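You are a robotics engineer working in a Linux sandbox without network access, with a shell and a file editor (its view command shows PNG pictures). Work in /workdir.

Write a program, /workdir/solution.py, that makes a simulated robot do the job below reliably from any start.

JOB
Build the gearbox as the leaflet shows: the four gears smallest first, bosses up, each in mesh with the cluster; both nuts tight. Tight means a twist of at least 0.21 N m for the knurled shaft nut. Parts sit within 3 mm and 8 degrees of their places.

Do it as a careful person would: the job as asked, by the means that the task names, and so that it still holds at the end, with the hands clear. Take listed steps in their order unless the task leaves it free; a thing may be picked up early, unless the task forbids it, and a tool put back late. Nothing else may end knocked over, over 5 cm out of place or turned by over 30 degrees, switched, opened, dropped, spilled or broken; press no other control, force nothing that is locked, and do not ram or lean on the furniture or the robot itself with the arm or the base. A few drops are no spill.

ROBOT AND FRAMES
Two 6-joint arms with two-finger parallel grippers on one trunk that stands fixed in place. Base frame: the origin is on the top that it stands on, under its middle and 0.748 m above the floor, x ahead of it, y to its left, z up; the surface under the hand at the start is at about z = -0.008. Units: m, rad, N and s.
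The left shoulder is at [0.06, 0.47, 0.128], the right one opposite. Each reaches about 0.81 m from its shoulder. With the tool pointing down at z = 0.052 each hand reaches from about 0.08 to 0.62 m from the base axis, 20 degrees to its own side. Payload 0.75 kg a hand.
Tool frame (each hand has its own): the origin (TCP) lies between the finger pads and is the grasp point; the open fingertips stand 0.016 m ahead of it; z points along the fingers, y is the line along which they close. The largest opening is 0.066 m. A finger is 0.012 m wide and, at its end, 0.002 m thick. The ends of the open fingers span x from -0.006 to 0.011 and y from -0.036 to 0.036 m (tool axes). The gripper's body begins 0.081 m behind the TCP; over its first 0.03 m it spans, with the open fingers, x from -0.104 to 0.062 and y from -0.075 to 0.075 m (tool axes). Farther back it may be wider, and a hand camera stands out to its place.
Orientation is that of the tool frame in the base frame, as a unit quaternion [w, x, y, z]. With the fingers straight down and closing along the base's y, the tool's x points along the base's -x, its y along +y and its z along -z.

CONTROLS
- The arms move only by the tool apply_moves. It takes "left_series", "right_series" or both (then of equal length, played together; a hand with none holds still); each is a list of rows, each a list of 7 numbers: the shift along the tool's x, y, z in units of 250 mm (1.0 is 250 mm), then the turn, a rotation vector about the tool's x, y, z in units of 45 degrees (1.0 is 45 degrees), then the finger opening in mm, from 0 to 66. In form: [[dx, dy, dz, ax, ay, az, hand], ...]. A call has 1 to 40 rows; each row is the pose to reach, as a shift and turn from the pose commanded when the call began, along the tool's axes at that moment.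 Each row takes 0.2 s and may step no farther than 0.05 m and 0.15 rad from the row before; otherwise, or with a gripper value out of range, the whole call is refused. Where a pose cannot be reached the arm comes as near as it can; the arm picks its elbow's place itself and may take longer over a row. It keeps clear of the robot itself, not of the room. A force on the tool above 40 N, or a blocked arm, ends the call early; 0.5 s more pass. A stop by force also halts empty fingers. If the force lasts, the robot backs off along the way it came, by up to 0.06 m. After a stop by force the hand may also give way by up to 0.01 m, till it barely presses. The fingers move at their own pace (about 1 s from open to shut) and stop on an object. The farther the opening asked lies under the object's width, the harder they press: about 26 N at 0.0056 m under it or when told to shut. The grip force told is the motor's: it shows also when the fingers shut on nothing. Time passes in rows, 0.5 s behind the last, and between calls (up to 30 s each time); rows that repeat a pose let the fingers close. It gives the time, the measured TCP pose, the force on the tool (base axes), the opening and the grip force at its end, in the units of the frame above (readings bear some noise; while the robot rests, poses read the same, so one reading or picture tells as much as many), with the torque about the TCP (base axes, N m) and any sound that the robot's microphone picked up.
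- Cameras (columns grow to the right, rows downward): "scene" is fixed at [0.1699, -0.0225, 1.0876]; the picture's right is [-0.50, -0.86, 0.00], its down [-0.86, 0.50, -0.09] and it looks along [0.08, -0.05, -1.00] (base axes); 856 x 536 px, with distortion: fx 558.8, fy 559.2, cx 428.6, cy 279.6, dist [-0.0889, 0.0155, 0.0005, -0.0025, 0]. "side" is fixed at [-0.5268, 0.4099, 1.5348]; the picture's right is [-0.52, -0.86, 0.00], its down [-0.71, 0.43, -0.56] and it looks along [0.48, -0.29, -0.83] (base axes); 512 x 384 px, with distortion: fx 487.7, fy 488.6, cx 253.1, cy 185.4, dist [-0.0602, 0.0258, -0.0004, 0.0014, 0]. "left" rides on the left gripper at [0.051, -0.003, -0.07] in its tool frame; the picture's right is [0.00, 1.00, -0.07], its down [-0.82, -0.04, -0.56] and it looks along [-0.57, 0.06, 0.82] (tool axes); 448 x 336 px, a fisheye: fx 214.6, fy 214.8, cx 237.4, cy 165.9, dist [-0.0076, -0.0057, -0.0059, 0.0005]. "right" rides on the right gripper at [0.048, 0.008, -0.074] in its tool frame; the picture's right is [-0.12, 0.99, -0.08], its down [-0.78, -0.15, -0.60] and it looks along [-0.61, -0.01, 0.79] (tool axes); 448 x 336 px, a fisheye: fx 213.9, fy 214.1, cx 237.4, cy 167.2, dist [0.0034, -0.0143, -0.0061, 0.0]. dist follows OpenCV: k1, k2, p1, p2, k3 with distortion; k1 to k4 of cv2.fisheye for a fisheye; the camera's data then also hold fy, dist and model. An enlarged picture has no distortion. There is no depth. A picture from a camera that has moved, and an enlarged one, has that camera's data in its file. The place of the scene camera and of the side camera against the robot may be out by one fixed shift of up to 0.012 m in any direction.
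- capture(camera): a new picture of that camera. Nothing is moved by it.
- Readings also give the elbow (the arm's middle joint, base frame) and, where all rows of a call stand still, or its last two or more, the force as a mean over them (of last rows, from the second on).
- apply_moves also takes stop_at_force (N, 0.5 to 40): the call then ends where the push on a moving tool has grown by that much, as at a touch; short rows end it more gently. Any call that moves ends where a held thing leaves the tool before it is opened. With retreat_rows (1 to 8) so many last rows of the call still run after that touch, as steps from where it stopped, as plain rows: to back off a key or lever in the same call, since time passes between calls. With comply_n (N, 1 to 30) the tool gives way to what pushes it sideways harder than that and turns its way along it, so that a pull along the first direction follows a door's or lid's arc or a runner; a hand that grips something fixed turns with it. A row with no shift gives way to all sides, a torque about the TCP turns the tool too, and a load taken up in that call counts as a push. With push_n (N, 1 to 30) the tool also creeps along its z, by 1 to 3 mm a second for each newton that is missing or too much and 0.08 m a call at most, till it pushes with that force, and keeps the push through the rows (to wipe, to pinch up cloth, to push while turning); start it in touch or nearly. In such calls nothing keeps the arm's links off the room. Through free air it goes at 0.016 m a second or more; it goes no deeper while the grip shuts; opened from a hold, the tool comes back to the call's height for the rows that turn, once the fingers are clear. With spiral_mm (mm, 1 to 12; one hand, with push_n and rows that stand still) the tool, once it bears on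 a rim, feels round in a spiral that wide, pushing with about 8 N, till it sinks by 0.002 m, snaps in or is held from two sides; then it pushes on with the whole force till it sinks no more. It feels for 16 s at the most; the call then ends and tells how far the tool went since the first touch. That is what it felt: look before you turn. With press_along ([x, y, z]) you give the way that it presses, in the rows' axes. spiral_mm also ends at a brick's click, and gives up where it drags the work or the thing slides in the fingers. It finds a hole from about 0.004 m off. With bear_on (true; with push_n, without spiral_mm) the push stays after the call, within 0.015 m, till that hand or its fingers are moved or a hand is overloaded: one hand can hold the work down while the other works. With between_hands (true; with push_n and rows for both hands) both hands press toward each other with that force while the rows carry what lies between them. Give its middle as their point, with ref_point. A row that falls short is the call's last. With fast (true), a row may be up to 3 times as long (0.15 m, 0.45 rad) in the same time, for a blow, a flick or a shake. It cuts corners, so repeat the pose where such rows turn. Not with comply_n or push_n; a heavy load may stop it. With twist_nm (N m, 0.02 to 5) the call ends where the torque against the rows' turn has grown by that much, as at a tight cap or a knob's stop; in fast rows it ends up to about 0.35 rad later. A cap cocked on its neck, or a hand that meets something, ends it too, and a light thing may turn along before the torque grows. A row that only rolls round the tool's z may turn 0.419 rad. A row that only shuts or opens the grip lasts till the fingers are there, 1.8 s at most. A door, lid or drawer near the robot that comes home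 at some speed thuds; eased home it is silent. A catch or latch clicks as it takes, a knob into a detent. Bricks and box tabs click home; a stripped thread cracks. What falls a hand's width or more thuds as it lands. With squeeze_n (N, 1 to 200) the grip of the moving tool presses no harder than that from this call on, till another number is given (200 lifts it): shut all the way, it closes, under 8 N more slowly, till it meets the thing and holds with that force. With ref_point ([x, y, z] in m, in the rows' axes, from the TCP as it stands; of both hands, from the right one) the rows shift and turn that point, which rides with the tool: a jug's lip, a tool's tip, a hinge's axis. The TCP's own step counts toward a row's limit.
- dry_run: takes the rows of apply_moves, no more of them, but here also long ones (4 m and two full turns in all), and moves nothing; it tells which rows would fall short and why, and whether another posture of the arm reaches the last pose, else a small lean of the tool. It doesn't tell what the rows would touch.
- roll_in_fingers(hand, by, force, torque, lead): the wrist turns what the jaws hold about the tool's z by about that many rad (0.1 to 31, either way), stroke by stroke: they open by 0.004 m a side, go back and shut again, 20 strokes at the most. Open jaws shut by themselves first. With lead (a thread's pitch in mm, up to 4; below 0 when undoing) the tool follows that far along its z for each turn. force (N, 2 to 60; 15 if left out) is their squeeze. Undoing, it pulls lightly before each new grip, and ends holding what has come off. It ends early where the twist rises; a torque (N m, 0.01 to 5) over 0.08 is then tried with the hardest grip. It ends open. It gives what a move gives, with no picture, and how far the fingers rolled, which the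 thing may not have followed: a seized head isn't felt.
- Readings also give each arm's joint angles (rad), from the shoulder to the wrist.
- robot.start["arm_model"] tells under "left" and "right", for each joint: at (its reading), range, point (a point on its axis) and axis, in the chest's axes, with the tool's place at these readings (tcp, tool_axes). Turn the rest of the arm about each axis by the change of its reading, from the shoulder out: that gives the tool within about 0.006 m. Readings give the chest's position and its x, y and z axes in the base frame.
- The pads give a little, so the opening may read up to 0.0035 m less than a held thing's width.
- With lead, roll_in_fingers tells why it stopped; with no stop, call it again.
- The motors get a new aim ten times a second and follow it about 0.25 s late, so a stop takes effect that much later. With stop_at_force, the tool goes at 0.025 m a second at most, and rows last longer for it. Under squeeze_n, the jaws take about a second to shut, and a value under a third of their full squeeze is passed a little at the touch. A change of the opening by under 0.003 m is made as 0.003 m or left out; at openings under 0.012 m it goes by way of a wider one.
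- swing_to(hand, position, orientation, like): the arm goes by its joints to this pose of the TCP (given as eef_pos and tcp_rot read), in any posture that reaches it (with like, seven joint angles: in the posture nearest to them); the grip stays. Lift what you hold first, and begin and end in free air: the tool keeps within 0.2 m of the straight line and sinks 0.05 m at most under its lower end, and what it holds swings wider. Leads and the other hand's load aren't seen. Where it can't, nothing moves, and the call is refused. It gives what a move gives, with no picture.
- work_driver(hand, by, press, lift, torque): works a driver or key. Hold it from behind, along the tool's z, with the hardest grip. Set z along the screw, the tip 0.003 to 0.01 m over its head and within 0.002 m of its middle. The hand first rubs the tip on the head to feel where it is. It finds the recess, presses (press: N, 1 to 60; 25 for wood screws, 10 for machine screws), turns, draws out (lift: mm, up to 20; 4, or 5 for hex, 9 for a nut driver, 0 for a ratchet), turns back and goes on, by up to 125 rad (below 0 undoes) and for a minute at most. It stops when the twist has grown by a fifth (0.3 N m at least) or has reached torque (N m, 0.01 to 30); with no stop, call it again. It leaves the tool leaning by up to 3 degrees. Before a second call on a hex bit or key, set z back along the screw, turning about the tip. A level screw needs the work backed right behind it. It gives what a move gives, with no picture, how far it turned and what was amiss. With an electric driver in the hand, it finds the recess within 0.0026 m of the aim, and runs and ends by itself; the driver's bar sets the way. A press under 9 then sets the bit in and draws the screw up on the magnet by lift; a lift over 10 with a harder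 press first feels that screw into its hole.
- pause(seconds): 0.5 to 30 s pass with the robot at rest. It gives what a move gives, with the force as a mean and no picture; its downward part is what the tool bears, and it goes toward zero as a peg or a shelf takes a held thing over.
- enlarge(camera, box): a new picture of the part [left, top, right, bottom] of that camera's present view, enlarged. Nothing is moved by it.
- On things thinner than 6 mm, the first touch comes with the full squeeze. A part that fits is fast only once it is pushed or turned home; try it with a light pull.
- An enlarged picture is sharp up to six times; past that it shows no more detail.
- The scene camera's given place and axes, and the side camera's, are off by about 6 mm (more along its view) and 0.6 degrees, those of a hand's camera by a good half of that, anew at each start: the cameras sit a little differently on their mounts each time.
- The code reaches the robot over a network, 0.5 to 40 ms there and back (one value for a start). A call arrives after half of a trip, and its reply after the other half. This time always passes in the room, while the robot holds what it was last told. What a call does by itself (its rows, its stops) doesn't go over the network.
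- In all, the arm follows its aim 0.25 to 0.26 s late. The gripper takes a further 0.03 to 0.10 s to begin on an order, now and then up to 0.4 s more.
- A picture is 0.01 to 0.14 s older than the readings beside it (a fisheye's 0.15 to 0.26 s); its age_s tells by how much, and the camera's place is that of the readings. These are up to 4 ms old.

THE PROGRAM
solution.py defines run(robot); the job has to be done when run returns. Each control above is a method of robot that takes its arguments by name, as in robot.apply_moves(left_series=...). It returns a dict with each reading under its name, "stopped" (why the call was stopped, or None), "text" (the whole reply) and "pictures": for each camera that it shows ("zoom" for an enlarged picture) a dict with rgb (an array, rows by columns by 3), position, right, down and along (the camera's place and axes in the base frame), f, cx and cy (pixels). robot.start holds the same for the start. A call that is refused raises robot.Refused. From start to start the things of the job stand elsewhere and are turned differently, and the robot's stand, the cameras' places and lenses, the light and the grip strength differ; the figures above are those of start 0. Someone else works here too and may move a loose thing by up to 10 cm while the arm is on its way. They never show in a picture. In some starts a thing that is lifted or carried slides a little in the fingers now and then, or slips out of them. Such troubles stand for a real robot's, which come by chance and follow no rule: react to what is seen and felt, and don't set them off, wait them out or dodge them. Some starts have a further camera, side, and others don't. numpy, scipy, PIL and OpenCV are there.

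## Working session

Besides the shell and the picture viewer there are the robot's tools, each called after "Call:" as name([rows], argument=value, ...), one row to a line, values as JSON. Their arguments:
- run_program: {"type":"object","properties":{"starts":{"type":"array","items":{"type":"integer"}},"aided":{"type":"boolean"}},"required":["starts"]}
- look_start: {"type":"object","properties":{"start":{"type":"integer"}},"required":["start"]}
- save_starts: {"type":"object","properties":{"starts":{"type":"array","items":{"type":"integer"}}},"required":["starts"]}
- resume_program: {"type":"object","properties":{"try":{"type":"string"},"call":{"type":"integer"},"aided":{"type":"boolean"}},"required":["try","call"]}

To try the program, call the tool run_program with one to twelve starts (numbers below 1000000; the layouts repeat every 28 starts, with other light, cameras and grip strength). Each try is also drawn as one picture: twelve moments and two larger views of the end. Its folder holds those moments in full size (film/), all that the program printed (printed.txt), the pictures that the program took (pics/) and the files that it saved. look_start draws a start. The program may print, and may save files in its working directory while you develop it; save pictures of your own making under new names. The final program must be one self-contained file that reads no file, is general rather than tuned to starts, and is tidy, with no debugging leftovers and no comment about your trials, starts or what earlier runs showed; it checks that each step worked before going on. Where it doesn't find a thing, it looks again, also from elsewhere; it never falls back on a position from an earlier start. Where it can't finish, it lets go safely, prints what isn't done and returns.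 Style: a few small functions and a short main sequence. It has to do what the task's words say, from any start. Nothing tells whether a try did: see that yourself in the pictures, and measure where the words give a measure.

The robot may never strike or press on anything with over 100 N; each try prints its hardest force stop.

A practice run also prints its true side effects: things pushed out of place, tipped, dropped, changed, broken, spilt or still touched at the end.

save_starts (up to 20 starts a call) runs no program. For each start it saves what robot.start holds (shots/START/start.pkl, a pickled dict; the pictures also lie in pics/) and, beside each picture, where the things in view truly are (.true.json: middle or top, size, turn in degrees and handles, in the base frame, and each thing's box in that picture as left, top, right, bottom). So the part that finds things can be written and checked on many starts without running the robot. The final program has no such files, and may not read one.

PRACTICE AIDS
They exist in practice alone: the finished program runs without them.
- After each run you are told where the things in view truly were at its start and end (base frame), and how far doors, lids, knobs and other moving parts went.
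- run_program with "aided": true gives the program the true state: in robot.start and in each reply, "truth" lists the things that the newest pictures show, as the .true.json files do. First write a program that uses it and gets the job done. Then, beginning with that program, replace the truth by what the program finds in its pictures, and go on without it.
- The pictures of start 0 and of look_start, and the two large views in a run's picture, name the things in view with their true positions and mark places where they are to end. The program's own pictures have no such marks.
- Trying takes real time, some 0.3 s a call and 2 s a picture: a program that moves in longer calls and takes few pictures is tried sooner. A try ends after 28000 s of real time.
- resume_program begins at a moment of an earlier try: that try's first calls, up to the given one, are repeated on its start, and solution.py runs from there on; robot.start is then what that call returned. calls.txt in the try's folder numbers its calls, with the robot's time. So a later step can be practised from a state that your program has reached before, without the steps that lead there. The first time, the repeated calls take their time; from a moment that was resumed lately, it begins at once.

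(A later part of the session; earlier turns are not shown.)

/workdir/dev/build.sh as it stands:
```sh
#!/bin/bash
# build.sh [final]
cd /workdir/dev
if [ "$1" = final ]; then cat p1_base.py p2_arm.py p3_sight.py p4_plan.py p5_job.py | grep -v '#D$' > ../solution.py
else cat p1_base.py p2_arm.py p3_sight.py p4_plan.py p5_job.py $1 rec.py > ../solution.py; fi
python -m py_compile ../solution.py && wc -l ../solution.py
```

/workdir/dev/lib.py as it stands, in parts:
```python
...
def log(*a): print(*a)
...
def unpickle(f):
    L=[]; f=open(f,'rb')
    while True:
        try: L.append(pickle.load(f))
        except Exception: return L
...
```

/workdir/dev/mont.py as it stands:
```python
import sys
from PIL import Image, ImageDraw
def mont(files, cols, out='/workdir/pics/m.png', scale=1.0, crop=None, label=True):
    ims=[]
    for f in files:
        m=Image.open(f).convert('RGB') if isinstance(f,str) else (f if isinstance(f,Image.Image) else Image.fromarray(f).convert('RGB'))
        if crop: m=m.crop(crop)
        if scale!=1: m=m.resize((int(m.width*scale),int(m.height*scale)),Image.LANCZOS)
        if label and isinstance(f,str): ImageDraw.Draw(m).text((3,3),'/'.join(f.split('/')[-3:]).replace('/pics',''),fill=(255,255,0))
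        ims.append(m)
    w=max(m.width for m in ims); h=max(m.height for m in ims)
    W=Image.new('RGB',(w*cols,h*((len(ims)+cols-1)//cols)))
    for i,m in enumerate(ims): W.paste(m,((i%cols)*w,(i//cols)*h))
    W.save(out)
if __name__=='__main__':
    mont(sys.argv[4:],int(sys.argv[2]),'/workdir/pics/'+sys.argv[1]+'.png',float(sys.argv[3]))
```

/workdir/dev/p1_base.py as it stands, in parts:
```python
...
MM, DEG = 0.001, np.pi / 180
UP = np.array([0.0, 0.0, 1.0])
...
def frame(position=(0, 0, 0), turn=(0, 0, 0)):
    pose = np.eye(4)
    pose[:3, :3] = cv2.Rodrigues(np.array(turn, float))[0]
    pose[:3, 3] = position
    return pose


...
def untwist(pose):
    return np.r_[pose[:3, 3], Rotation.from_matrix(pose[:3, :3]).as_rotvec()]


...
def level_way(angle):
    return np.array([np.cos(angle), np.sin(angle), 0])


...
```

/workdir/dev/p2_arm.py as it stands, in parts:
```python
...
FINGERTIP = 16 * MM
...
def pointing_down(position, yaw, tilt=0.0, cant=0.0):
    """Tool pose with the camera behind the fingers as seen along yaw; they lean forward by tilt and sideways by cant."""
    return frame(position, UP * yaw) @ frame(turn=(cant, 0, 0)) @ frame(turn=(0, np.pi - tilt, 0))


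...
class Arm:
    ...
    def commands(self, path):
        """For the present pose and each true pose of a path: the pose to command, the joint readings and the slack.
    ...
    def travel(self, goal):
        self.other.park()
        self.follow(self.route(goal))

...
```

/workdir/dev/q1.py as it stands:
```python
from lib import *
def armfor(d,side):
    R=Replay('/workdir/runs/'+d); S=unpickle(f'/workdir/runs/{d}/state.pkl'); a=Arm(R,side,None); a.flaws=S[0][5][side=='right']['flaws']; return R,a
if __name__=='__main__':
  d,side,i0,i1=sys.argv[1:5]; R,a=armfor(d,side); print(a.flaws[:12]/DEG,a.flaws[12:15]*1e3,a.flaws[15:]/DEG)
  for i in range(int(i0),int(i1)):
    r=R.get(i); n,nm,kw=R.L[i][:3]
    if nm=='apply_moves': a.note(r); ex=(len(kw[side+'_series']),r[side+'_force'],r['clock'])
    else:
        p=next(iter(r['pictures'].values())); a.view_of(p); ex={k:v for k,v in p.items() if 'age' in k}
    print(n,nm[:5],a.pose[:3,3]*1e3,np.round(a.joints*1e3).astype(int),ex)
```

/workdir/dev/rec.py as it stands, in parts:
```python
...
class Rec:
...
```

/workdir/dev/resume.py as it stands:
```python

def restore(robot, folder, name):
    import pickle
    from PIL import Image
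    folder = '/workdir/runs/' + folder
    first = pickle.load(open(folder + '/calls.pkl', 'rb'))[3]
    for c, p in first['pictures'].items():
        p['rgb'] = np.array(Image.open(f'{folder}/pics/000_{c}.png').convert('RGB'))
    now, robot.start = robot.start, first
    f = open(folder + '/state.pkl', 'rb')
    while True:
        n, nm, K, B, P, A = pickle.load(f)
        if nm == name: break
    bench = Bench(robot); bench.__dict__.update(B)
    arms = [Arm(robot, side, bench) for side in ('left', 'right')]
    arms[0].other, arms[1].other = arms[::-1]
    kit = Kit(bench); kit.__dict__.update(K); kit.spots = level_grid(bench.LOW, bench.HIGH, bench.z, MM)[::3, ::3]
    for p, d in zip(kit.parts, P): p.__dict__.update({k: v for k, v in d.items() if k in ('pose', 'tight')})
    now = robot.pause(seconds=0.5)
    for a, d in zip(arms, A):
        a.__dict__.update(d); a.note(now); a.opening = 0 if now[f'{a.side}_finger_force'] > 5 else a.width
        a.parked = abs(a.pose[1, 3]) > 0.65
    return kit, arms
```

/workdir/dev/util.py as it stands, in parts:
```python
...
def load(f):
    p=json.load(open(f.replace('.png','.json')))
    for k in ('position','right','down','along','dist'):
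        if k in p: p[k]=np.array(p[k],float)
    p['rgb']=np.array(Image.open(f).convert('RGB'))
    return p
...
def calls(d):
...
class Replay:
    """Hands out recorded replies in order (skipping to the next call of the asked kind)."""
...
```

Call:
run_program(starts=[60,63,64,75,77])

```text
start 60: the program ran to its end; ended at 530 s after 371 calls; force stops 0; side effects: none; picture: runs/021_start60/film.png
truly, at the start (base frame, m): bronze washer middle [0.238, 0.353, 0.026], turned -92.0 degrees; spacer collar middle [0.2, 0.167, -0.003], turned -2.0 degrees; black shim middle [0.236, 0.305, 0.026], turned -92.0 degrees; stepped gear cluster middle [0.106, 0.176, 0.031], turned -103.0 degrees; smallest gear middle [0.234, -0.218, -0.001], turned 105.0 degrees; small gear middle [0.37, 0.289, -0.001], turned -160.0 degrees; large gear middle [0.216, -0.418, -0.001], turned -98.0 degrees; largest gear middle [0.128, -0.138, -0.001], turned 125.0 degrees; bearing bridge middle [0.007, 0.238, -0.004], turned 114.0 degrees; knurled shaft nut middle [0.225, -0.129, -0.003], turned -70.0 degrees; knurled shaft nut middle [0.329, -0.017, -0.003], turned 27.0 degrees; leaflet middle [0.544, -0.018, 0.126], turned -84.0 degrees; throttle slide middle [0.368, 0.471, 0.031], turned -67.0 degrees; red choke plunger middle [0.369, 0.523, 0.027], turned -92.0 degrees; knurled tower cap middle [0.242, 0.493, 0.006], turned -39.0 degrees; silver pilot jet middle [0.371, 0.575, 0.024], turned -92.0 degrees
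truly, at the end (base frame, m): bronze washer middle [0.242, 0.037, 0.013], turned -59.0 degrees; spacer collar middle [0.239, -0.02, 0.018], turned 169.0 degrees; black shim middle [0.236, 0.305, 0.026], turned -92.0 degrees; stepped gear cluster middle [0.119, 0.251, 0.031], turned -91.0 degrees; smallest gear middle [0.234, -0.218, -0.001], turned 105.0 degrees; small gear middle [0.37, 0.289, -0.001], turned -160.0 degrees; large gear middle [0.216, -0.418, -0.001], turned -98.0 degrees; largest gear middle [0.128, -0.138, -0.001], turned 125.0 degrees; bearing bridge middle [0.007, 0.238, -0.004], turned 114.0 degrees; knurled shaft nut middle [0.225, -0.129, -0.003], turned -70.0 degrees; knurled shaft nut middle [0.329, -0.017, -0.003], turned 27.0 degrees; orange air filter middle [0.254, 0.611, 0.015], turned -70.0 degrees; brass main jet middle [0.373, 0.628, 0.022], turned -92.0 degrees; silver pilot jet middle [0.371, 0.575, 0.024], turned -92.0 degrees; knurled tower cap middle [0.242, 0.493, 0.006], turned -39.0 degrees; red choke plunger middle [0.369, 0.523, 0.027], turned -92.0 degrees
gear cluster: it is not between the fingers
gear cluster: it is not between the fingers
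gear cluster: it is not between the fingers
gear cluster: it is not between the fingers
gear cluster: it is not between the fingers
gear cluster: it is not between the fingers
gear cluster: it is not where it was seen
gear cluster: it is not between the fingers
gear cluster: it is not between the fingers
gear cluster: it is not between the fingers
gear cluster: it is not between the fingers
gear cluster: it is not between the fingers
gear cluster: it is not between the fingers
gear cluster: it is not between the fingers
gear cluster: it is not between the fingers
Stopped: the gear cluster could not be put in its place. Not done: gear cluster, smallest gear, small gear, large gear, largest gear, black shim, bridge, first nut, second nut.

start 63: the program ran to its end; ended at 528 s after 290 calls; force stops 0; side effects: none; picture: runs/021_start63/film.png
truly, at the start (base frame, m): bronze washer middle [0.219, 0.282, 0.032], turned -90.0 degrees; spacer collar middle [0.122, 0.145, 0.003], turned -32.0 degrees; black shim middle [0.219, 0.234, 0.032], turned -90.0 degrees; stepped gear cluster middle [0.212, 0.146, 0.037], turned -97.0 degrees; smallest gear middle [0.297, 0.263, 0.005], turned -59.0 degrees; small gear middle [0.382, -0.429, 0.005], turned 86.0 degrees; large gear middle [0.2, -0.264, 0.005], turned -47.0 degrees; largest gear middle [0.334, -0.218, 0.005], turned 20.0 degrees; bearing bridge middle [0.312, 0.111, 0.002], turned -31.0 degrees; knurled shaft nut middle [0.173, -0.413, 0.003], turned 166.0 degrees; knurled shaft nut middle [0.359, -0.069, 0.003], turned -56.0 degrees; throttle slide middle [0.345, 0.409, 0.035], turned -65.0 degrees; knurled tower cap middle [0.292, 0.359, 0.012], turned -134.0 degrees; red choke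 plunger middle [0.344, 0.458, 0.031], turned -90.0 degrees; leaflet middle [0.521, 0.046, 0.128], turned -87.0 degrees; silver pilot jet middle [0.344, 0.508, 0.028], turned -90.0 degrees
truly, at the end (base frame, m): bronze washer middle [0.234, -0.033, 0.019], turned -106.0 degrees; spacer collar middle [0.235, -0.091, 0.024], turned -20.0 degrees; black shim middle [0.219, 0.234, 0.032], turned -90.0 degrees; stepped gear cluster middle [0.212, 0.153, 0.037], turned -96.0 degrees; smallest gear middle [0.297, 0.263, 0.005], turned -59.0 degrees; small gear middle [0.382, -0.429, 0.005], turned 86.0 degrees; large gear middle [0.2, -0.264, 0.005], turned -47.0 degrees; largest gear middle [0.334, -0.218, 0.005], turned 20.0 degrees; bearing bridge middle [0.312, 0.111, 0.002], turned -31.0 degrees; knurled shaft nut middle [0.173, -0.413, 0.003], turned 166.0 degrees; knurled shaft nut middle [0.359, -0.069, 0.003], turned -56.0 degrees; float chamber lid middle [0.252, 0.844, 0.003], turned -42.0 degrees; slide spring middle [0.318, 0.599, 0.01], turned -38.0 degrees; orange air filter middle [0.25, 0.507, 0.02], turned -109.0 degrees; brass main jet middle [0.343, 0.558, 0.026], turned -90.0 degrees; silver pilot jet middle [0.344, 0.508, 0.028], turned -90.0 degrees
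gear cluster: it is not between the fingers
gear cluster: it is not between the fingers
gear cluster: it is not between the fingers
gear cluster: it is not between the fingers
gear cluster: it is not between the fingers
gear cluster: it is not between the fingers
gear cluster: it is not between the fingers
gear cluster: it is not between the fingers
gear cluster: it is not between the fingers
gear cluster: it is not between the fingers
gear cluster: it is not between the fingers
gear cluster: it is not between the fingers
gear cluster: it is not between the fingers
gear cluster: it is not between the fingers
gear cluster: it is not between the fingers
gear cluster: it is not between the fingers
Stopped: the gear cluster could not be put in its place. Not done: gear cluster, smallest gear, small gear, large gear, largest gear, black shim, bridge, first nut, second nut.

start 64: the program ran to its end; ended at 757 s after 896 calls; force stops 0; side effects: none; picture: runs/021_start64/film.png
truly, at the start (base frame, m): bronze washer middle [0.242, 0.262, 0.033], turned -90.0 degrees; spacer collar middle [0.383, -0.407, 0.003], turned 26.0 degrees; black shim middle [0.241, 0.214, 0.033], turned -90.0 degrees; stepped gear cluster middle [0.132, 0.035, 0.038], turned -115.0 degrees; smallest gear middle [0.244, -0.466, 0.005], turned 131.0 degrees; small gear middle [0.417, 0.212, 0.005], turned -88.0 degrees; large gear middle [0.366, -0.256, 0.005], turned -87.0 degrees; largest gear middle [0.248, -0.28, 0.005], turned -48.0 degrees; bearing bridge middle [0.17, 0.363, 0.002], turned 33.0 degrees; knurled shaft nut middle [0.098, -0.223, 0.003], turned 153.0 degrees; knurled shaft nut middle [0.132, -0.098, 0.003], turned -143.0 degrees; leaflet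 middle [0.57, -0.149, 0.125], turned -85.0 degrees; knurled tower cap middle [0.319, 0.344, 0.011], turned -34.0 degrees; throttle slide middle [0.368, 0.391, 0.034], turned -65.0 degrees; red choke plunger middle [0.368, 0.438, 0.03], turned -90.0 degrees; silver pilot jet middle [0.368, 0.486, 0.027], turned -90.0 degrees
truly, at the end (base frame, m): bronze washer middle [0.255, -0.053, 0.019], turned -103.0 degrees; spacer collar middle [0.255, -0.111, 0.025], turned 62.0 degrees; black shim middle [0.254, -0.111, 0.102], turned -122.0 degrees; stepped gear cluster middle [0.255, -0.053, 0.062], turned -57.0 degrees; smallest gear middle [0.254, -0.112, 0.04], turned -169.0 degrees; small gear middle [0.255, -0.111, 0.057], turned -123.0 degrees; large gear middle [0.255, -0.111, 0.075], turned -62.0 degrees; largest gear middle [0.255, -0.111, 0.092], turned -28.0 degrees; bearing bridge middle [0.17, 0.363, 0.002], turned 33.0 degrees; knurled shaft nut middle [0.098, -0.223, 0.003], turned 153.0 degrees; knurled shaft nut middle [0.132, -0.098, 0.003], turned -143.0 degrees; orange air filter middle [0.222, 0.537, 0.019], turned -40.0 degrees; float chamber lid middle [0.315, 0.873, 0.004], turned -90.0 degrees; slide spring middle [0.274, 0.509, 0.009], turned -139.0 degrees; brass main jet middle [0.368, 0.534, 0.025], turned -90.0 degrees; blue fuel union middle [0.38, 0.896, 0.003], turned 120.0 degrees
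gear cluster: it is not between the fingers
gear cluster: it is not where it was seen
gear cluster: it is not between the fingers
gear cluster: it is not between the fingers
gear cluster: it is not between the fingers
bridge: it is out of reach
bridge: it is out of reach
bridge: it is out of reach
bridge: it is out of reach
bridge: it is out of reach
bridge: it is out of reach
bridge: it is out of reach
bridge: it is out of reach
bridge: it is out of reach
bridge: it is out of reach
bridge: it is out of reach
bridge: it is out of reach
bridge: it is out of reach
bridge: it is out of reach
bridge: it is out of reach
bridge: it is out of reach
Stopped: the bridge could not be put in its place. Not done: bridge, first nut, second nut.

start 75: the program ran to its end; ended at 1147 s after 2547 calls; force stops 0; side effects: none; picture: runs/021_start75/film.png
truly, at the start (base frame, m): bronze washer middle [0.268, 0.175, 0.026], turned -97.0 degrees; spacer collar middle [0.174, -0.353, -0.003], turned 77.0 degrees; black shim middle [0.262, 0.129, 0.026], turned -97.0 degrees; stepped gear cluster middle [0.271, 0.005, 0.031], turned -129.0 degrees; smallest gear middle [0.301, -0.363, -0.001], turned -80.0 degrees; small gear middle [0.456, 0.184, -0.001], turned 91.0 degrees; large gear middle [0.079, -0.315, -0.001], turned -4.0 degrees; largest gear middle [0.153, -0.612, -0.001], turned 80.0 degrees; bearing bridge middle [0.356, 0.087, -0.004], turned -119.0 degrees; knurled shaft nut middle [0.181, -0.478, -0.003], turned -84.0 degrees; knurled shaft nut middle [0.13, -0.191, -0.003], turned -13.0 degrees; brass main jet middle [0.425, 0.431, 0.019], turned -97.0 degrees; silver pilot jet middle [0.419, 0.384, 0.021], turned -97.0 degrees;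 red choke plunger middle [0.413, 0.337, 0.024], turned -97.0 degrees; orange air filter middle [0.329, 0.38, 0.013], turned -105.0 degrees; leaflet middle [0.505, -0.25, 0.128], turned -94.0 degrees
truly, at the end (base frame, m): bronze washer middle [0.245, -0.14, 0.013], turned -110.0 degrees; spacer collar middle [0.238, -0.196, 0.018], turned -135.0 degrees; black shim middle [0.238, -0.196, 0.093], turned -115.0 degrees; stepped gear cluster middle [0.245, -0.139, 0.054], turned -133.0 degrees; smallest gear middle [0.238, -0.196, 0.033], turned -56.0 degrees; small gear middle [0.238, -0.195, 0.05], turned 43.0 degrees; large gear middle [0.239, -0.196, 0.067], turned -44.0 degrees; largest gear middle [0.238, -0.195, 0.083], turned 178.0 degrees; bearing bridge middle [0.242, -0.167, 0.1], turned -97.0 degrees; knurled shaft nut middle [0.181, -0.478, -0.003], turned -84.0 degrees; knurled shaft nut middle [0.238, -0.196, 0.112], turned -133.0 degrees; float chamber lid middle [0.411, 0.774, -0.002], turned -97.0 degrees
spacer collar: a pose is out of reach
spacer collar: a pose is out of reach
gear cluster: it catches on its shaft
black shim: it catches on its shaft
second nut: it is out of reach
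second nut: it is out of reach
second nut: it is out of reach
second nut: it is out of reach
second nut: it is out of reach
second nut: it is out of reach
second nut: it is out of reach
second nut: it is out of reach
second nut: it is out of reach
second nut: it is out of reach
second nut: it is out of reach
second nut: it is out of reach
second nut: it is out of reach
second nut: it is out of reach
second nut: it is out of reach
second nut: it is out of reach
Stopped: the second nut could not be put in its place. Not done: second nut.

start 77: the program ran to its end; ended at 1122 s after 2550 calls; force stops 0; side effects: none; picture: runs/021_start77/film.png
truly, at the start (base frame, m): bronze washer middle [0.281, 0.347, 0.03], turned -92.0 degrees; spacer collar middle [0.383, 0.026, 0.0], turned -90.0 degrees; black shim middle [0.279, 0.299, 0.03], turned -92.0 degrees; stepped gear cluster middle [0.175, 0.173, 0.035], turned 133.0 degrees; smallest gear middle [0.344, -0.182, 0.002], turned -115.0 degrees; small gear middle [0.349, 0.198, 0.002], turned -55.0 degrees; large gear middle [0.361, -0.409, 0.002], turned -74.0 degrees; largest gear middle [0.11, -0.149, 0.002], turned 118.0 degrees; bearing bridge middle [0.209, 0.449, -0.001], turned 174.0 degrees; knurled shaft nut middle [0.182, -0.441, 0.0], turned -65.0 degrees; knurled shaft nut middle [0.197, 0.397, 0.0], turned -163.0 degrees; throttle slide middle [0.412, 0.471, 0.031], turned -67.0 degrees; red choke plunger middle [0.413, 0.518, 0.027], turned -92.0 degrees; knurled tower cap middle [0.35, 0.533, 0.009], turned -115.0 degrees; orange air filter middle [0.257, 0.573, 0.016], turned -49.0 degrees; silver pilot jet middle [0.415, 0.566, 0.024], turned -92.0 degrees
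truly, at the end (base frame, m): bronze washer middle [0.283, 0.031, 0.016], turned -103.0 degrees; spacer collar middle [0.28, -0.027, 0.021], turned -95.0 degrees; black shim middle [0.28, -0.026, 0.098], turned -122.0 degrees; stepped gear cluster middle [0.283, 0.031, 0.059], turned 172.0 degrees; smallest gear middle [0.281, -0.027, 0.037], turned -82.0 degrees; small gear middle [0.28, -0.026, 0.054], turned 58.0 degrees; large gear middle [0.281, -0.026, 0.071], turned -21.0 degrees; largest gear middle [0.28, -0.026, 0.088], turned 101.0 degrees; bearing bridge middle [0.281, 0.002, 0.105], turned 87.0 degrees; knurled shaft nut middle [0.182, -0.441, 0.0], turned -65.0 degrees; knurled shaft nut middle [0.28, -0.026, 0.117], turned 14.0 degrees; orange air filter middle [0.257, 0.573, 0.016], turned -49.0 degrees; slide spring middle [0.332, 0.635, 0.007], turned -49.0 degrees; brass main jet middle [0.417, 0.614, 0.022], turned -92.0 degrees; knurled tower cap middle [0.35, 0.533, 0.009], turned -115.0 degrees; silver pilot jet middle [0.415, 0.566, 0.024], turned -92.0 degrees
gear cluster: it is not between the fingers
gear cluster: it is not where it was seen
small gear: stopped in row 5 (left hand): the held thing left the tool; the commanded pose is now the measured one
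bridge: a pose is out of reach
second nut: it is out of reach
second nut: it is out of reach
second nut: it is out of reach
second nut: it is out of reach
second nut: it is out of reach
second nut: it is out of reach
second nut: it is out of reach
second nut: it is out of reach
second nut: it is out of reach
second nut: it is out of reach
second nut: it is out of reach
second nut: it is out of reach
second nut: it is out of reach
second nut: it is out of reach
second nut: it is out of reach
second nut: it is out of reach
Stopped: the second nut could not be put in its place. Not done: second nut.
```

```bash
cd /workdir/runs && grep -A12 '===== gear cl' 021_start63/log.txt | cut -c1-140; grep -A22 '===== spacer' 021_start75/log.txt | cut -c1-230; grep -A38 '===== gear cl' 021_start75/log.txt | cut -c1-100;  grep -B12 -A4 'SETBACK it catches' 021_start75/log.txt | tail -40| cut -c1-100; grep -A14 '===== bridge' 021_start77/log.txt | cut -c1-230; cd ../dev; python mont.py a 3 0.6 $(ls ../runs/021_start63/ov/*inspect* | sed -n 3p) $(ls ../runs/021_start60/ov/*inspect* | sed -n 3p) $(ls ../runs/021_start75/ov/*held* | sed -n 3p)
```

```text
[126] ===== gear cluster 273.8
[126] plan gear cluster 10 (3 6) left [ 10.    0.  -65.6 -71.4] None
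[130]   inspect 0.74 [1.2 0.4] 
[132]    descend 0 [ 0.1 -0.4 -0.8]
[133]    descend 0 [-0.2  0.3 -0.1]
[133]   at grip [-0.2  0.3 -0.1]
[134] SETBACK it is not between the fingers [array([209.8, 143.6,  81.7])]
[137] plan gear cluster 11 (5 6) left [ 10.    0.  -95.4 -71.4] None
[140]   inspect 0.76 [0.4 0. ] 
[142]    descend 0 [-0.2  0.4 -0.1]
[143]    descend 0 [-0.1  0.5 -0.2]
[143]   at grip [-0.1  0.5 -0.2]
[144] SETBACK it is not between the fingers [array([209.4, 142.8,  81.8])]
[ 95] ===== spacer collar 221.6
[ 96]    .. dry_run {'every row is in reach': ''}
[ 97]    .. dry_run {'every row is in reach': ''}
[ 98]    .. dry_run {'every row is in reach': ''}
[ 99]    .. dry_run {'right hand would fall short': "row 12 (row 12: the arm would meet the robot's body; short by 0.032 m and 0.0 rad; no clear posture reaches the last pose from here; it does with the tool turned by [-0.227, 0.1
[100]    .. dry_run {'every row is in reach': ''}
[101]    .. dry_run {'every row is in reach': ''}
[102]    .. dry_run {'right hand would fall short': 'row 8, 9, 10, 11, 12 (row 8: joint 6 at its end (1 is at the shoulder); short by 0.02 m and 1.257 rad; no clear posture reaches the last pose from here; it does with the tool tu
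[103]    .. dry_run {'every row is in reach': ''}
[104]    .. dry_run {'right hand would fall short': 'row 8, 9, 10, 11, 12 (row 8: joint 6 at its end (1 is at the shoulder); short by 0.019 m and 1.222 rad; another posture of the arm reaches the last pose)'}
[105]    .. dry_run {'every row is in reach': ''}
[105] plan spacer collar 21 (17 4) right [ 0.   0.  76.  57.1] None
[109]   inspect 0.77 [-0.4 -1.7] 
[111]    descend 0 [0.  0.2 0.1]
[112]    .. apply_moves {'right hand out of reach, approached as far as the arm can': "row 2 (row 2: the arm would meet the robot's body; short by 0.003 m and 0.0 rad)"}
[112] SETBACK a pose is out of reach [array([ 174.3, -351.2,   13.6])]
[113]    .. dry_run {'every row is in reach': ''}
[114]    .. dry_run {'every row is in reach': ''}
[115]    .. dry_run {'every row is in reach': ''}
[116]    .. dry_run {'right hand would fall short': "row 12 (row 12: the arm would meet the robot's body; short by 0.029 m and 0.0 rad; no clear posture reaches the last pose from here; it does with the tool turned by [-0.262, -0.
[117]    .. dry_run {'right hand would fall short': "row 12 (row 12: the arm would meet the robot's body; short by 0.042 m and 0.0 rad; no clear posture reaches the last pose from here; it does with the tool turned by [-0.262, 0.0
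[118]    .. dry_run {'every row is in reach': ''}
[119]    .. dry_run {'every row is in reach': ''}
[170] ===== gear cluster 301.0
[170] plan gear cluster 0 (0 0) right [ 0.   0.  66.1 60.8] None
[173]   inspect 0.80 [0.7 1.1] 
[175]    descend 0 [ 0.1 -2.4 -4.7]
[177]    descend 1 [ 0.1 -0.4 -2.6]
[179]    descend 2 [-0.7 -0.6  0.7]
[180]    descend 0 [-0.9 -0.6  0.3]
[180]   at grip [-0.9 -0.6  0.3]
[185]   held 0.51 w -1.1 [-2.3  0.2  6.1  0.1 -0.3] 
[187]   plate [ 0.3  0.7 -0.3] 
[188]    descend 0 [-0.6 -1.4 -2.5]
[190]    descend 1 [ 0.2 -1.7 -1.3]
[192]    descend 2 [-0.5 -0.9 -0.6]
[194]    descend 3 [-1.5 -0.2 -0.6]
[196]    descend 4 [-0.4 -1.4 -1.1]
[198]    descend 5 [-0.1 -1.2 -0.9]
[199]   sink 93 [  2.    2.5 108.2] caught
[200]   hop [ -0.6   0.1 103.1]
[201]   sink 85 [ 0.1  0.8 88.3] 
[202]   sink 70 [ 0.1  0.3 73.1] 
[203]   sink 55 [-0.  -0.5 59.6] 
[204]   sink 42 [-0.  -1.  47.4] 
[205]   sink 29 [-0.6 -2.  32.1] 
[206]   sink 14 [-0.3 -1.7 16.7] 
[207]   sink -1 [-0.5 -1.6  3.7] 
[208]   sink -3 [-0.5 -1.4  3.7] 
[209]   hop [-0.3 -0.7  3.6]
[210]   sink -3 [-0.1 -0.7  3.6] 
[211]   hop [-0.5 -0.7  3.5]
[212]   sink -3 [-0.3 -0.7  3.4] 
[213]   hop [-0.5 -0.6  3.4]
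[214]   sink -3 [-0.4 -0.6  3.4] 
[215]   hop [-0.1 -0.5  3.5]
[216]   sink -3 [-0.1 -0.5  3.5] 
[217]   hop [ 0.  -0.4  3.5]
[218]   sink -3 [ 0.1 -0.4  3.5] 
[219]   hop [-0.  -0.4  3.5]
[220]   sink -3 [-0.  -0.3  3.5] 
[221]   hop [-0.3 -0.4  3.5]
[222]   sink -3 [-0.3 -0.4  3.5] 
[223]   hop [-0.   0.1  3.6]
[224]   sink -3 [0.1 0.1 3.6] 
[225]   hop [-0.1 -0.   3.6]
[226]   sink -3 [-0.  -0.   3.6] 
[227]   hop [ 0.2 -0.1  3.6]
[228]   sink -3 [0.2 0.  3.6] 
[229]   hop [0.  0.1 3.6]
[230]   sink -3 [0.1 0.2 3.6] 
[231]   hop [-0.1  0.2  3.6]
[232]   sink -3 [-0.1  0.2  3.6] 
[233]   hop [0.1 0.1 3.6]
[233] SETBACK it catches on its shaft [array([ 246.5, -137. ,   98. ])]
[239]   plate [-0.  -0.1  0.6] 
[241]   seat 0.39 [-1.4  0.7  1.1] 
[241] ===== smallest gear 439.2
[241] plan smallest gear 6 (2 4) right [ 0.   0.  39.1 57.1] None
--
[490]   sink 3 [1.2 1.1 9.2] 
[491]   hop [1.9 1.6 9.5]
[492]   sink 3 [2.  1.6 9.5] 
[493]   hop [1.4 1.2 9.4]
[494]   sink 3 [1.4 1.1 9.4] 
[495]   hop [1.4 1.5 9.4]
[496]   sink 3 [1.4 1.4 9.4] 
[497]   hop [1.8 2.2 9.4]
[498]   sink 3 [1.9 2.1 9.4] 
[499]   hop [1.9 1.8 9.4]
[500]   sink 3 [1.9 1.7 9.4] 
[501]   hop [1.3 2.1 9.4]
[501] SETBACK it catches on its shaft [array([ 239. , -195.1,  109.1])]
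[507]   plate [-0.4 -0.8 -0.2] 
[509]   seat 0.44 [-0.3  0.2  5. ] 
[509]   bare 0.32025245
[513]   pinch [ 0.9 -0.4  1. ]
[416] ===== bridge 738.6
[417]    .. dry_run {'every row is in reach': ''}
[418]    .. dry_run {'every row is in reach': ''}
[419]    .. dry_run {'every row is in reach': ''}
[420]    .. dry_run {'every row is in reach': ''}
[421]    .. dry_run {'left hand would fall short': "row 12 (row 12: the arm would meet the robot's body; short by 0.028 m and 0.017 rad; no clear posture reaches the last pose from here; it does with the tool turned by [0.0, 0.262
[422]    .. dry_run {'every row is in reach': ''}
[423]    .. dry_run {'every row is in reach': ''}
[424]    .. dry_run {'every row is in reach': ''}
[425]    .. dry_run {'every row is in reach': ''}
[426]    .. dry_run {'every row is in reach': ''}
[427]    .. dry_run {'every row is in reach': ''}
[428]    .. dry_run {'every row is in reach': ''}
[429]    .. dry_run {'every row is in reach': ''}
[429] plan bridge 41 (40 1) left [  0.    0.  355.3 268. ] None
```

View /workdir/pics/a.png

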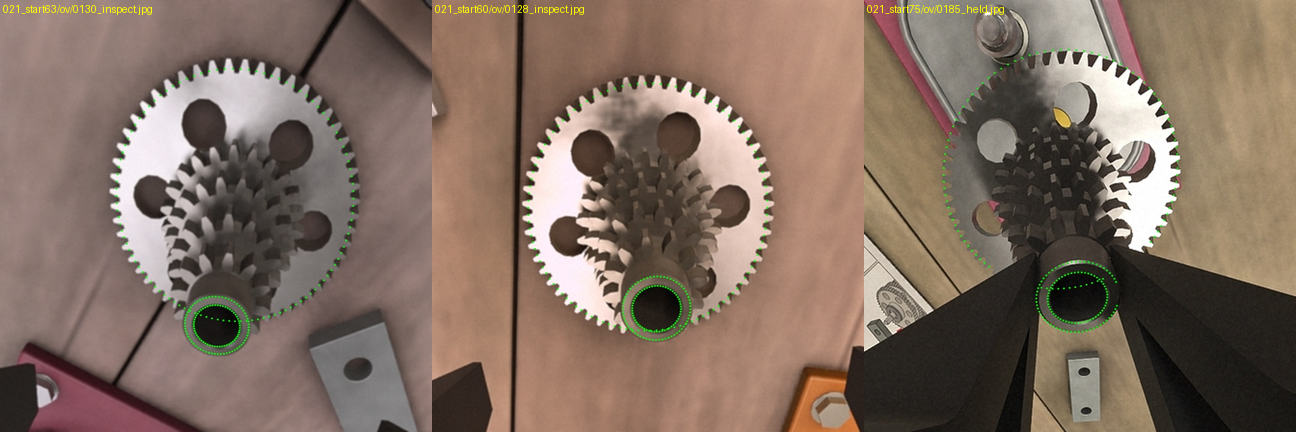

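```bash
cd /workdir/dev && python - <<'E'
from q1 import *
import re,collections
for d in ('021_start60','021_start63','021_start64','021_start77'):
    L=calls('/workdir/runs/'+d); T=open(f'/workdir/runs/{d}/log.txt').read()
    out=[]
    for n,g in re.findall(r'\[ *(\d+)\]   at grip \[(.*)\]',T.split('===== gear cluster')[1].split('=====')[0])[:7]:
        n,nm,kw,r,_=L[int(n)+1]; s='left' if 'left_series' in kw else 'right'; out.append((g.split()[2],r[s+'_gripper_width']))
    print(d,out)
    print(re.findall(r'(shafts.*|SETBACK it is not where.*|inspect 0\.[0-4].*)',T))
for d in ('021_start75','021_start77','021_start64'):
    R=Replay('/workdir/runs/'+d); S=unpickle(f'/workdir/runs/{d}/state.pkl'); n0=S[-1][0]
    N=int(re.findall(r'\[ *(\d+)\] SETBACK it is out',open(f'/workdir/runs/{d}/log.txt').read())[0])
    c=[re.search(r'short: row (\d+).*?: (.*?); short by (\S+)',r['text']).groups() for n,nm,kw,r,_ in R.L[n0+1:N+1] if nm=='dry_run']
    print(d,' '.join(f'{a}{b[:1]}{int(float(m)*1e3)}' for a,b,m in c))
E
grep -h -A5 '===== black' ../runs/021_start75/log.txt | cut -c1-100; grep -h 'held' ../runs/021_start*/log.txt | cut -c1-70 | paste - - 
```

```text
021_start60 [('-0.3', 0.0253), ('0.3', 0.0253), ('0.9', 0.0253), ('0.3', 0.0253), ('-0.1', 0.0253), ('-0.3', 0.0253), ('0.4', 0.0253)]
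['shafts [29. 12.] 0.971 0.967 [243.7  10.1 -11.6] [ 0.1 -0.1  0.4 -0.   0.  -1.3]', 'inspect 0.07 [-1.1  6.7] ', 'SETBACK it is not where it was seen [array([114.5, 177.8, 123. ])]']
021_start63 [('-0.1', 0.0259), ('-0.2', 0.0259), ('-0.2', 0.0259), ('-0.3', 0.0259), ('-0.9', 0.0259), ('-0.7', 0.0259), ('-0.', 0.0259)]
['shafts [34. 10.] 0.954 0.951 [230.6 -63.8  -4.1] [  0.   -0.2   0.7   0.   -0.  -15.5]']
021_start64 [('0.6', 0.0262), ('-0.3', 0.0252), ('0.3', 0.0252), ('0.3', 0.0252), ('-1.1', 0.0166)]
['shafts [41. 12.] 0.967 0.963 [252.9 -84.2  -3.6] [-0.3 -0.  -0.1 -0.   0.   0.5]', 'inspect 0.09 [14.2 12.2] ', 'SETBACK it is not where it was seen [array([128.9,  34.6, 124.1])]']
021_start77 [('0.6', 0.0253), ('-1.', 0.0163)]
['shafts [30. 13.] 0.959 0.957 [284.    6.   -6.7] [0.1 0.  0.2 0.  0.  1.6]', 'inspect 0.08 [ 14.1 -10.6] ', 'SETBACK it is not where it was seen [array([179.5, 175.6, 125.5])]']
021_start75 12t89 11t7 11t31 11t35 11t8 11t8 10t8 10t10 11t8 10t10 12t93 11t37 12t92 11t44 12t91 11t36 12t98 11t33 11t8 11t32 10t7 10t8 11t8 11t10 10t10 11t8 10t10 11t8 10t9 12t93 11t38 12t92 11t39 12t93 11t25 10j8 10t8 11t8 11t34 11t36 10t7 11t33 11t10 10t10 11t8 10t10 10t9 12t94 11t10 11t38 12t92 11t36 11t36 12t92 10j8 10t7 11t8 11t36 10t9 11t36 10t6 11t8 10t9 11t8 10t9 11t8 10t8 11t36 11j10 11t8 10t9 12t91 11t36 10j6 11t37 12t94 10j6 12t95 11t37 11t37 10t7 11t37 11t10 10t9 12t94 11t9 11t37 11t35 10t10 11t11 10t10 11t9 10t10 11t9 10j6 12t96 11t38 12t95 11t38 12t97 10t10 11t10 10t9 11t12 10t9 11t25 10t9 11t11 10j6 12t99 11t11 12t97 11t38 12t97 11t39 12t97 11t41 10t10 10t9
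021_start77 11t28 12t86 11t32 11t7 11t34 11t10 11t34 11t10 11t34 11t9 11t35 12t93 12t92 11t35 11t36 11t31 12t92 11t29 11t33 11t35 11t8 11t33 11t11 11t35 11t11 11t35 11t11 11t37 12t93 11t36 12t94 11t37 12t90 11t9 11t21 11j16 11t33 11t35 11t9 11t35 11t35 11t9 11t11 11t35 11t11 11t37 11t35 12t94 11t9 11t37 11t10 11t37 12t91 11t37 11j15 11t36 11t11 11t37 11t35 11t36 11t37 11t37 11t36 11t11 11t8 11t37 11t37 11t37 10j12 11t11 11t37 11t9 11t37 12t91 11j12 11t38 11t11 11t38 11t38 11t40 11t11 11t38 12t92 11t37 11t37 11t10 11t40 11t11 11t11 12t92 11t37 11t38 11t12 10j8 11t12 11t40 12t91 11t12 11t40 12t94 11t40 12t93 11t12 11t38 11t16 11t12 11t38 10j6 11t13 11t12 12t92 11t40 11t40 12t93 11t41 12t96 11t10 11t34 11t39
021_start64 12t96 12t68 12t92 12t68 11t6 12t71 11t20 12t75 12t70 11t32 11t37 12t68 11t40 12t66 12t47 11t4 11t7 12t82 12t61 11t25 12t43 11t30 12t37 12t100 12t55 12t97 12t84 12t74 12t77 12t77
[454] ===== black shim 661.8
[454] plan black shim 18 (11 7) right [20.   0.  71.3 57.1] None
[457]   inspect 0.73 [-0.1  0.9] 
[459]    descend 0 [ 0.  -2.6  0.4]
[461]    descend 1 [-2.5 -2.5 -2.3]
[463]    descend 2 [-0.2 -0.1  0.1]
[ 82]   held 0.61 w -1.6 [-0.4  1.   0.8] 	[109]   held 0.56 w -1.6 [0.  1.  0.7] 
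[ 77]   held 0.53 w -3.2 [-0.3  0.6  3.3] 	[108]   held 0.62 w -1.2 [-0.4  0.4  0.6] 
[ 80]   held 0.59 w -1.4 [-0.2  1.3 -0.4] 	[107]   held 0.59 w -1.0 [-0.   0.6 -0.1] 
[200]   held 0.54 w -1.0 [-2.1  0.8 -0.3  0.1 -0.2] 	[241]   held 0.73 w -0.9 [-1.2  1.   0. ] 
[284]   held 0.73 w -0.9 [0.  0.7 1.9] 	[320]   held 0.71 w -0.7 [-0.2  0.4 -3.5] 
[349]   held 0.73 w -0.7 [0.  0.6 0.4] 	[378]   held 0.69 w -0.9 [0.7 0.8 0.4] 
[ 78]   held 0.61 w -1.3 [-0.2  0.7  1.3] 	[155]   held 0.53 w -1.2 [ 0.1  0.9 -0.3] 
[185]   held 0.51 w -1.1 [-2.3  0.2  6.1  0.1 -0.3] 	[256]   held 0.68 w -0.4 [-0.7  0.5  2.7] 
[301]   held 0.67 w -0.4 [-0.8  0.6  1.3] 	[370]   held 0.71 w -0.8 [-0.4  0.7  0.2] 
[431]   held 0.69 w -0.4 [-1.2  0.8  0.5] 	[469]   held 0.60 w -1.1 [0.2 1.  3.8] 
[537]   held 0.63 w -0.6 [-0.3  0.8  2.9  0.  -0.1] 	[574]   held 0.51 w -2.2 [0.6 0.8 3.7] 
[ 75]   held 0.55 w -1.7 [-0.2  0.6  1. ] 	[105]   held 0.67 w -1.3 [0.2 0.7 1.6] 
[165]   held 0.64 w -1.2 [-0.3  0.7  0.2 -0.  -0.1] 	[200]   held 0.73 w -1.0 [-0.6  0.5  1.3] 
[249]    .. apply_moves {'stopped': 'stopped in row 5 (left hand): the	[249] SETBACK stopped in row 5 (left hand): the held thing left the to
[282]   held 0.74 w -1.2 [-1.1  1.2  0.2] 	[321]   held 0.72 w -1.0 [-1.3  0.7  2.3] 
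[349]   held 0.74 w -1.0 [-0.1  0.7 -2.2] 	[381]   held 0.69 w -2.8 [0.4 0.8 0.5] 
[472]   held 0.61 w -1.0 [ 1.4  1.   1.2  0.2 -0.2] 	[570]   held 0.60 w -2.6 [2.  0.9 1.2] 
```

```bash
cd /workdir/dev && cat > exp5.py <<'E'


def run(robot):
    import pickle
    robot = Rec(robot); kit, arms = restore(robot, '018_start64', 'bronze washer'); left, right = arms
    out = {}
    for arm, bearing in ((right, 0), (right, 45), (right, 90)):
        arm.travel(pointing_down(arm.shoulder + level_way(bearing * DEG) * 0.25 + UP * 0.07, bearing * DEG))
        here = next(iter(arm.commands([])))[0]
        for z, roll, tilt, opening in product((-5, 25, 60), (0, 30, 60, 90, 120, 150, 170), (0, 15, 30, 45), (40, 0)):
            if (bearing or not opening) and z > 0 or bearing and not opening: continue
            def pose(r, z):
                xy = (arm.shoulder + level_way(bearing * DEG) * r * MM)[:2]
                return pointing_down([*xy, z * MM], bearing * DEG, -tilt * DEG) @ frame((0, 0, -FINGERTIP), UP * -roll * DEG)
            poses = [pose(240, 180), pose(240, z), pose(60, z)]
            rows = [[*(untwist(inv(here) @ p) / ([.25] * 3 + [np.pi / 4] * 3)).tolist(), float(opening)] for p in poses]
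            try: reply = robot._r.dry_run(**{arm.side + '_series': rows})['text']
            except robot.Refused as e: reply = 'REFUSED ' + str(e)
            out[bearing, z, opening, roll, tilt] = reply
    pickle.dump(out, open('dry.pkl', 'wb'))
E
./build.sh "resume.py exp5.py"
```

```text
1479 ../solution.py
```

Call:
resume_program(try="018_start64", call=1)

```text
start 64: the program ran to its end; ended at 19 s after 172 calls; force stops 0; side effects: none; picture: runs/022_start64/film.png
truly, at the start (base frame, m): bronze washer middle [0.242, 0.262, 0.033], turned -90.0 degrees; spacer collar middle [0.383, -0.407, 0.003], turned 26.0 degrees; black shim middle [0.241, 0.214, 0.033], turned -90.0 degrees; stepped gear cluster middle [0.132, 0.035, 0.038], turned -115.0 degrees; smallest gear middle [0.244, -0.466, 0.005], turned 131.0 degrees; small gear middle [0.417, 0.212, 0.005], turned -88.0 degrees; large gear middle [0.366, -0.256, 0.005], turned -87.0 degrees; largest gear middle [0.248, -0.28, 0.005], turned -48.0 degrees; bearing bridge middle [0.17, 0.363, 0.002], turned 33.0 degrees; knurled shaft nut middle [0.098, -0.223, 0.003], turned 153.0 degrees; knurled shaft nut middle [0.132, -0.098, 0.003], turned -143.0 degrees; leaflet middle [0.57, -0.149, 0.125], turned -85.0 degrees; knurled tower cap middle [0.319, 0.344, 0.011], turned -34.0 degrees; throttle slide middle [0.368, 0.391, 0.034], turned -65.0 degrees; red choke plunger middle [0.368, 0.438, 0.03], turned -90.0 degrees; silver pilot jet middle [0.368, 0.486, 0.027], turned -90.0 degrees
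truly, at the end (base frame, m): bronze washer middle [0.242, 0.262, 0.033], turned -90.0 degrees; spacer collar middle [0.383, -0.407, 0.003], turned 26.0 degrees; black shim middle [0.241, 0.214, 0.033], turned -90.0 degrees; stepped gear cluster middle [0.132, 0.035, 0.038], turned -115.0 degrees; smallest gear middle [0.244, -0.466, 0.005], turned 131.0 degrees; small gear middle [0.417, 0.212, 0.005], turned -88.0 degrees; large gear middle [0.366, -0.256, 0.005], turned -87.0 degrees; largest gear middle [0.248, -0.28, 0.005], turned -48.0 degrees; bearing bridge middle [0.17, 0.363, 0.002], turned 33.0 degrees; knurled shaft nut middle [0.098, -0.223, 0.003], turned 153.0 degrees; knurled shaft nut middle [0.132, -0.098, 0.003], turned -143.0 degrees; orange air filter middle [0.222, 0.537, 0.019], turned -40.0 degrees; float chamber lid middle [0.315, 0.873, 0.004], turned -90.0 degrees; slide spring middle [0.274, 0.509, 0.009], turned -139.0 degrees; brass main jet middle [0.368, 0.534, 0.025], turned -90.0 degrees; blue fuel union middle [0.38, 0.896, 0.003], turned 120.0 degrees
```

```bash
cd /workdir/dev && python - <<'E'
import pickle,re,glob
D=pickle.load(open(sorted(glob.glob('../runs/*/dry.pkl'))[-1],'rb'))
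print(D[0,-5,40,0,15])
def code(t):
    m=re.search(r'\(row (\d): (.*?); short by (\S+)',t)
    return '  ok ' if not m else f"{60+int(float(m[3])*1e3):3d}{' ' if 'meet' in m[2] else 'j'}{' ' if m[1]=='3' else m[1]}"
for k in sorted({k[:3] for k in D}):
    print(k,'rolls 0 30 60 90 120 150 170')
    for t in (0,15,30,45): print(f'  {t:2d}',''.join(code(D[(*k,ro,t)]) for ro in (0,30,60,90,120,150,170)))
E
```

```text
right hand would fall short: row 3 (row 3: the arm would meet the robot's body; short by 0.059 m and 0.0 rad; no clear posture reaches the last pose from here)
(0, -5, 0) rolls 0 30 60 90 120 150 170
   0 166  164  180  186  184  163  165  
  15 119  143  152  154  154  142  126  
  30 104  125  135  138  136  126  112  
  45  92  115  128  130  126  116  102  
(0, -5, 40) rolls 0 30 60 90 120 150 170
   0 166  164  180  186  184  163  165  
  15 119  143  152  154  154  142  126  
  30 104  125  135  138  136  126  112  
  45  92  115  128  130  126  116  102  
(0, 25, 40) rolls 0 30 60 90 120 150 170
   0 135  160  170  171  172  160  142  
  15 119  137  150  154  152  141  124  
  30 115  132  138  141  138  129  118  
  45 115  126  134  136  134  126  117  
(0, 60, 40) rolls 0 30 60 90 120 150 170
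   0 124  143  153  156  157  144  126  
  15 120  134  142  148  144  134  119  
  30 119  132  137  142  137  129  118  
  45 118  127  131  136  133  126  116  
(45, -5, 40) rolls 0 30 60 90 120 150 170
   0 171  166  181  177  181  163  164  
  15 118  138  161  158  162  143  127  
  30 105  123  142  145  143  127  114  
  45  94  114  136  138  134  117  103  
(90, -5, 40) rolls 0 30 60 90 120 150 170
   0 169  163  184  184  172  159  167  
  15 117  147  157  153  153  132  116  
  30 106  129  138  139  132  115  103  
  45  94  119  131  131  121  106   93  
```

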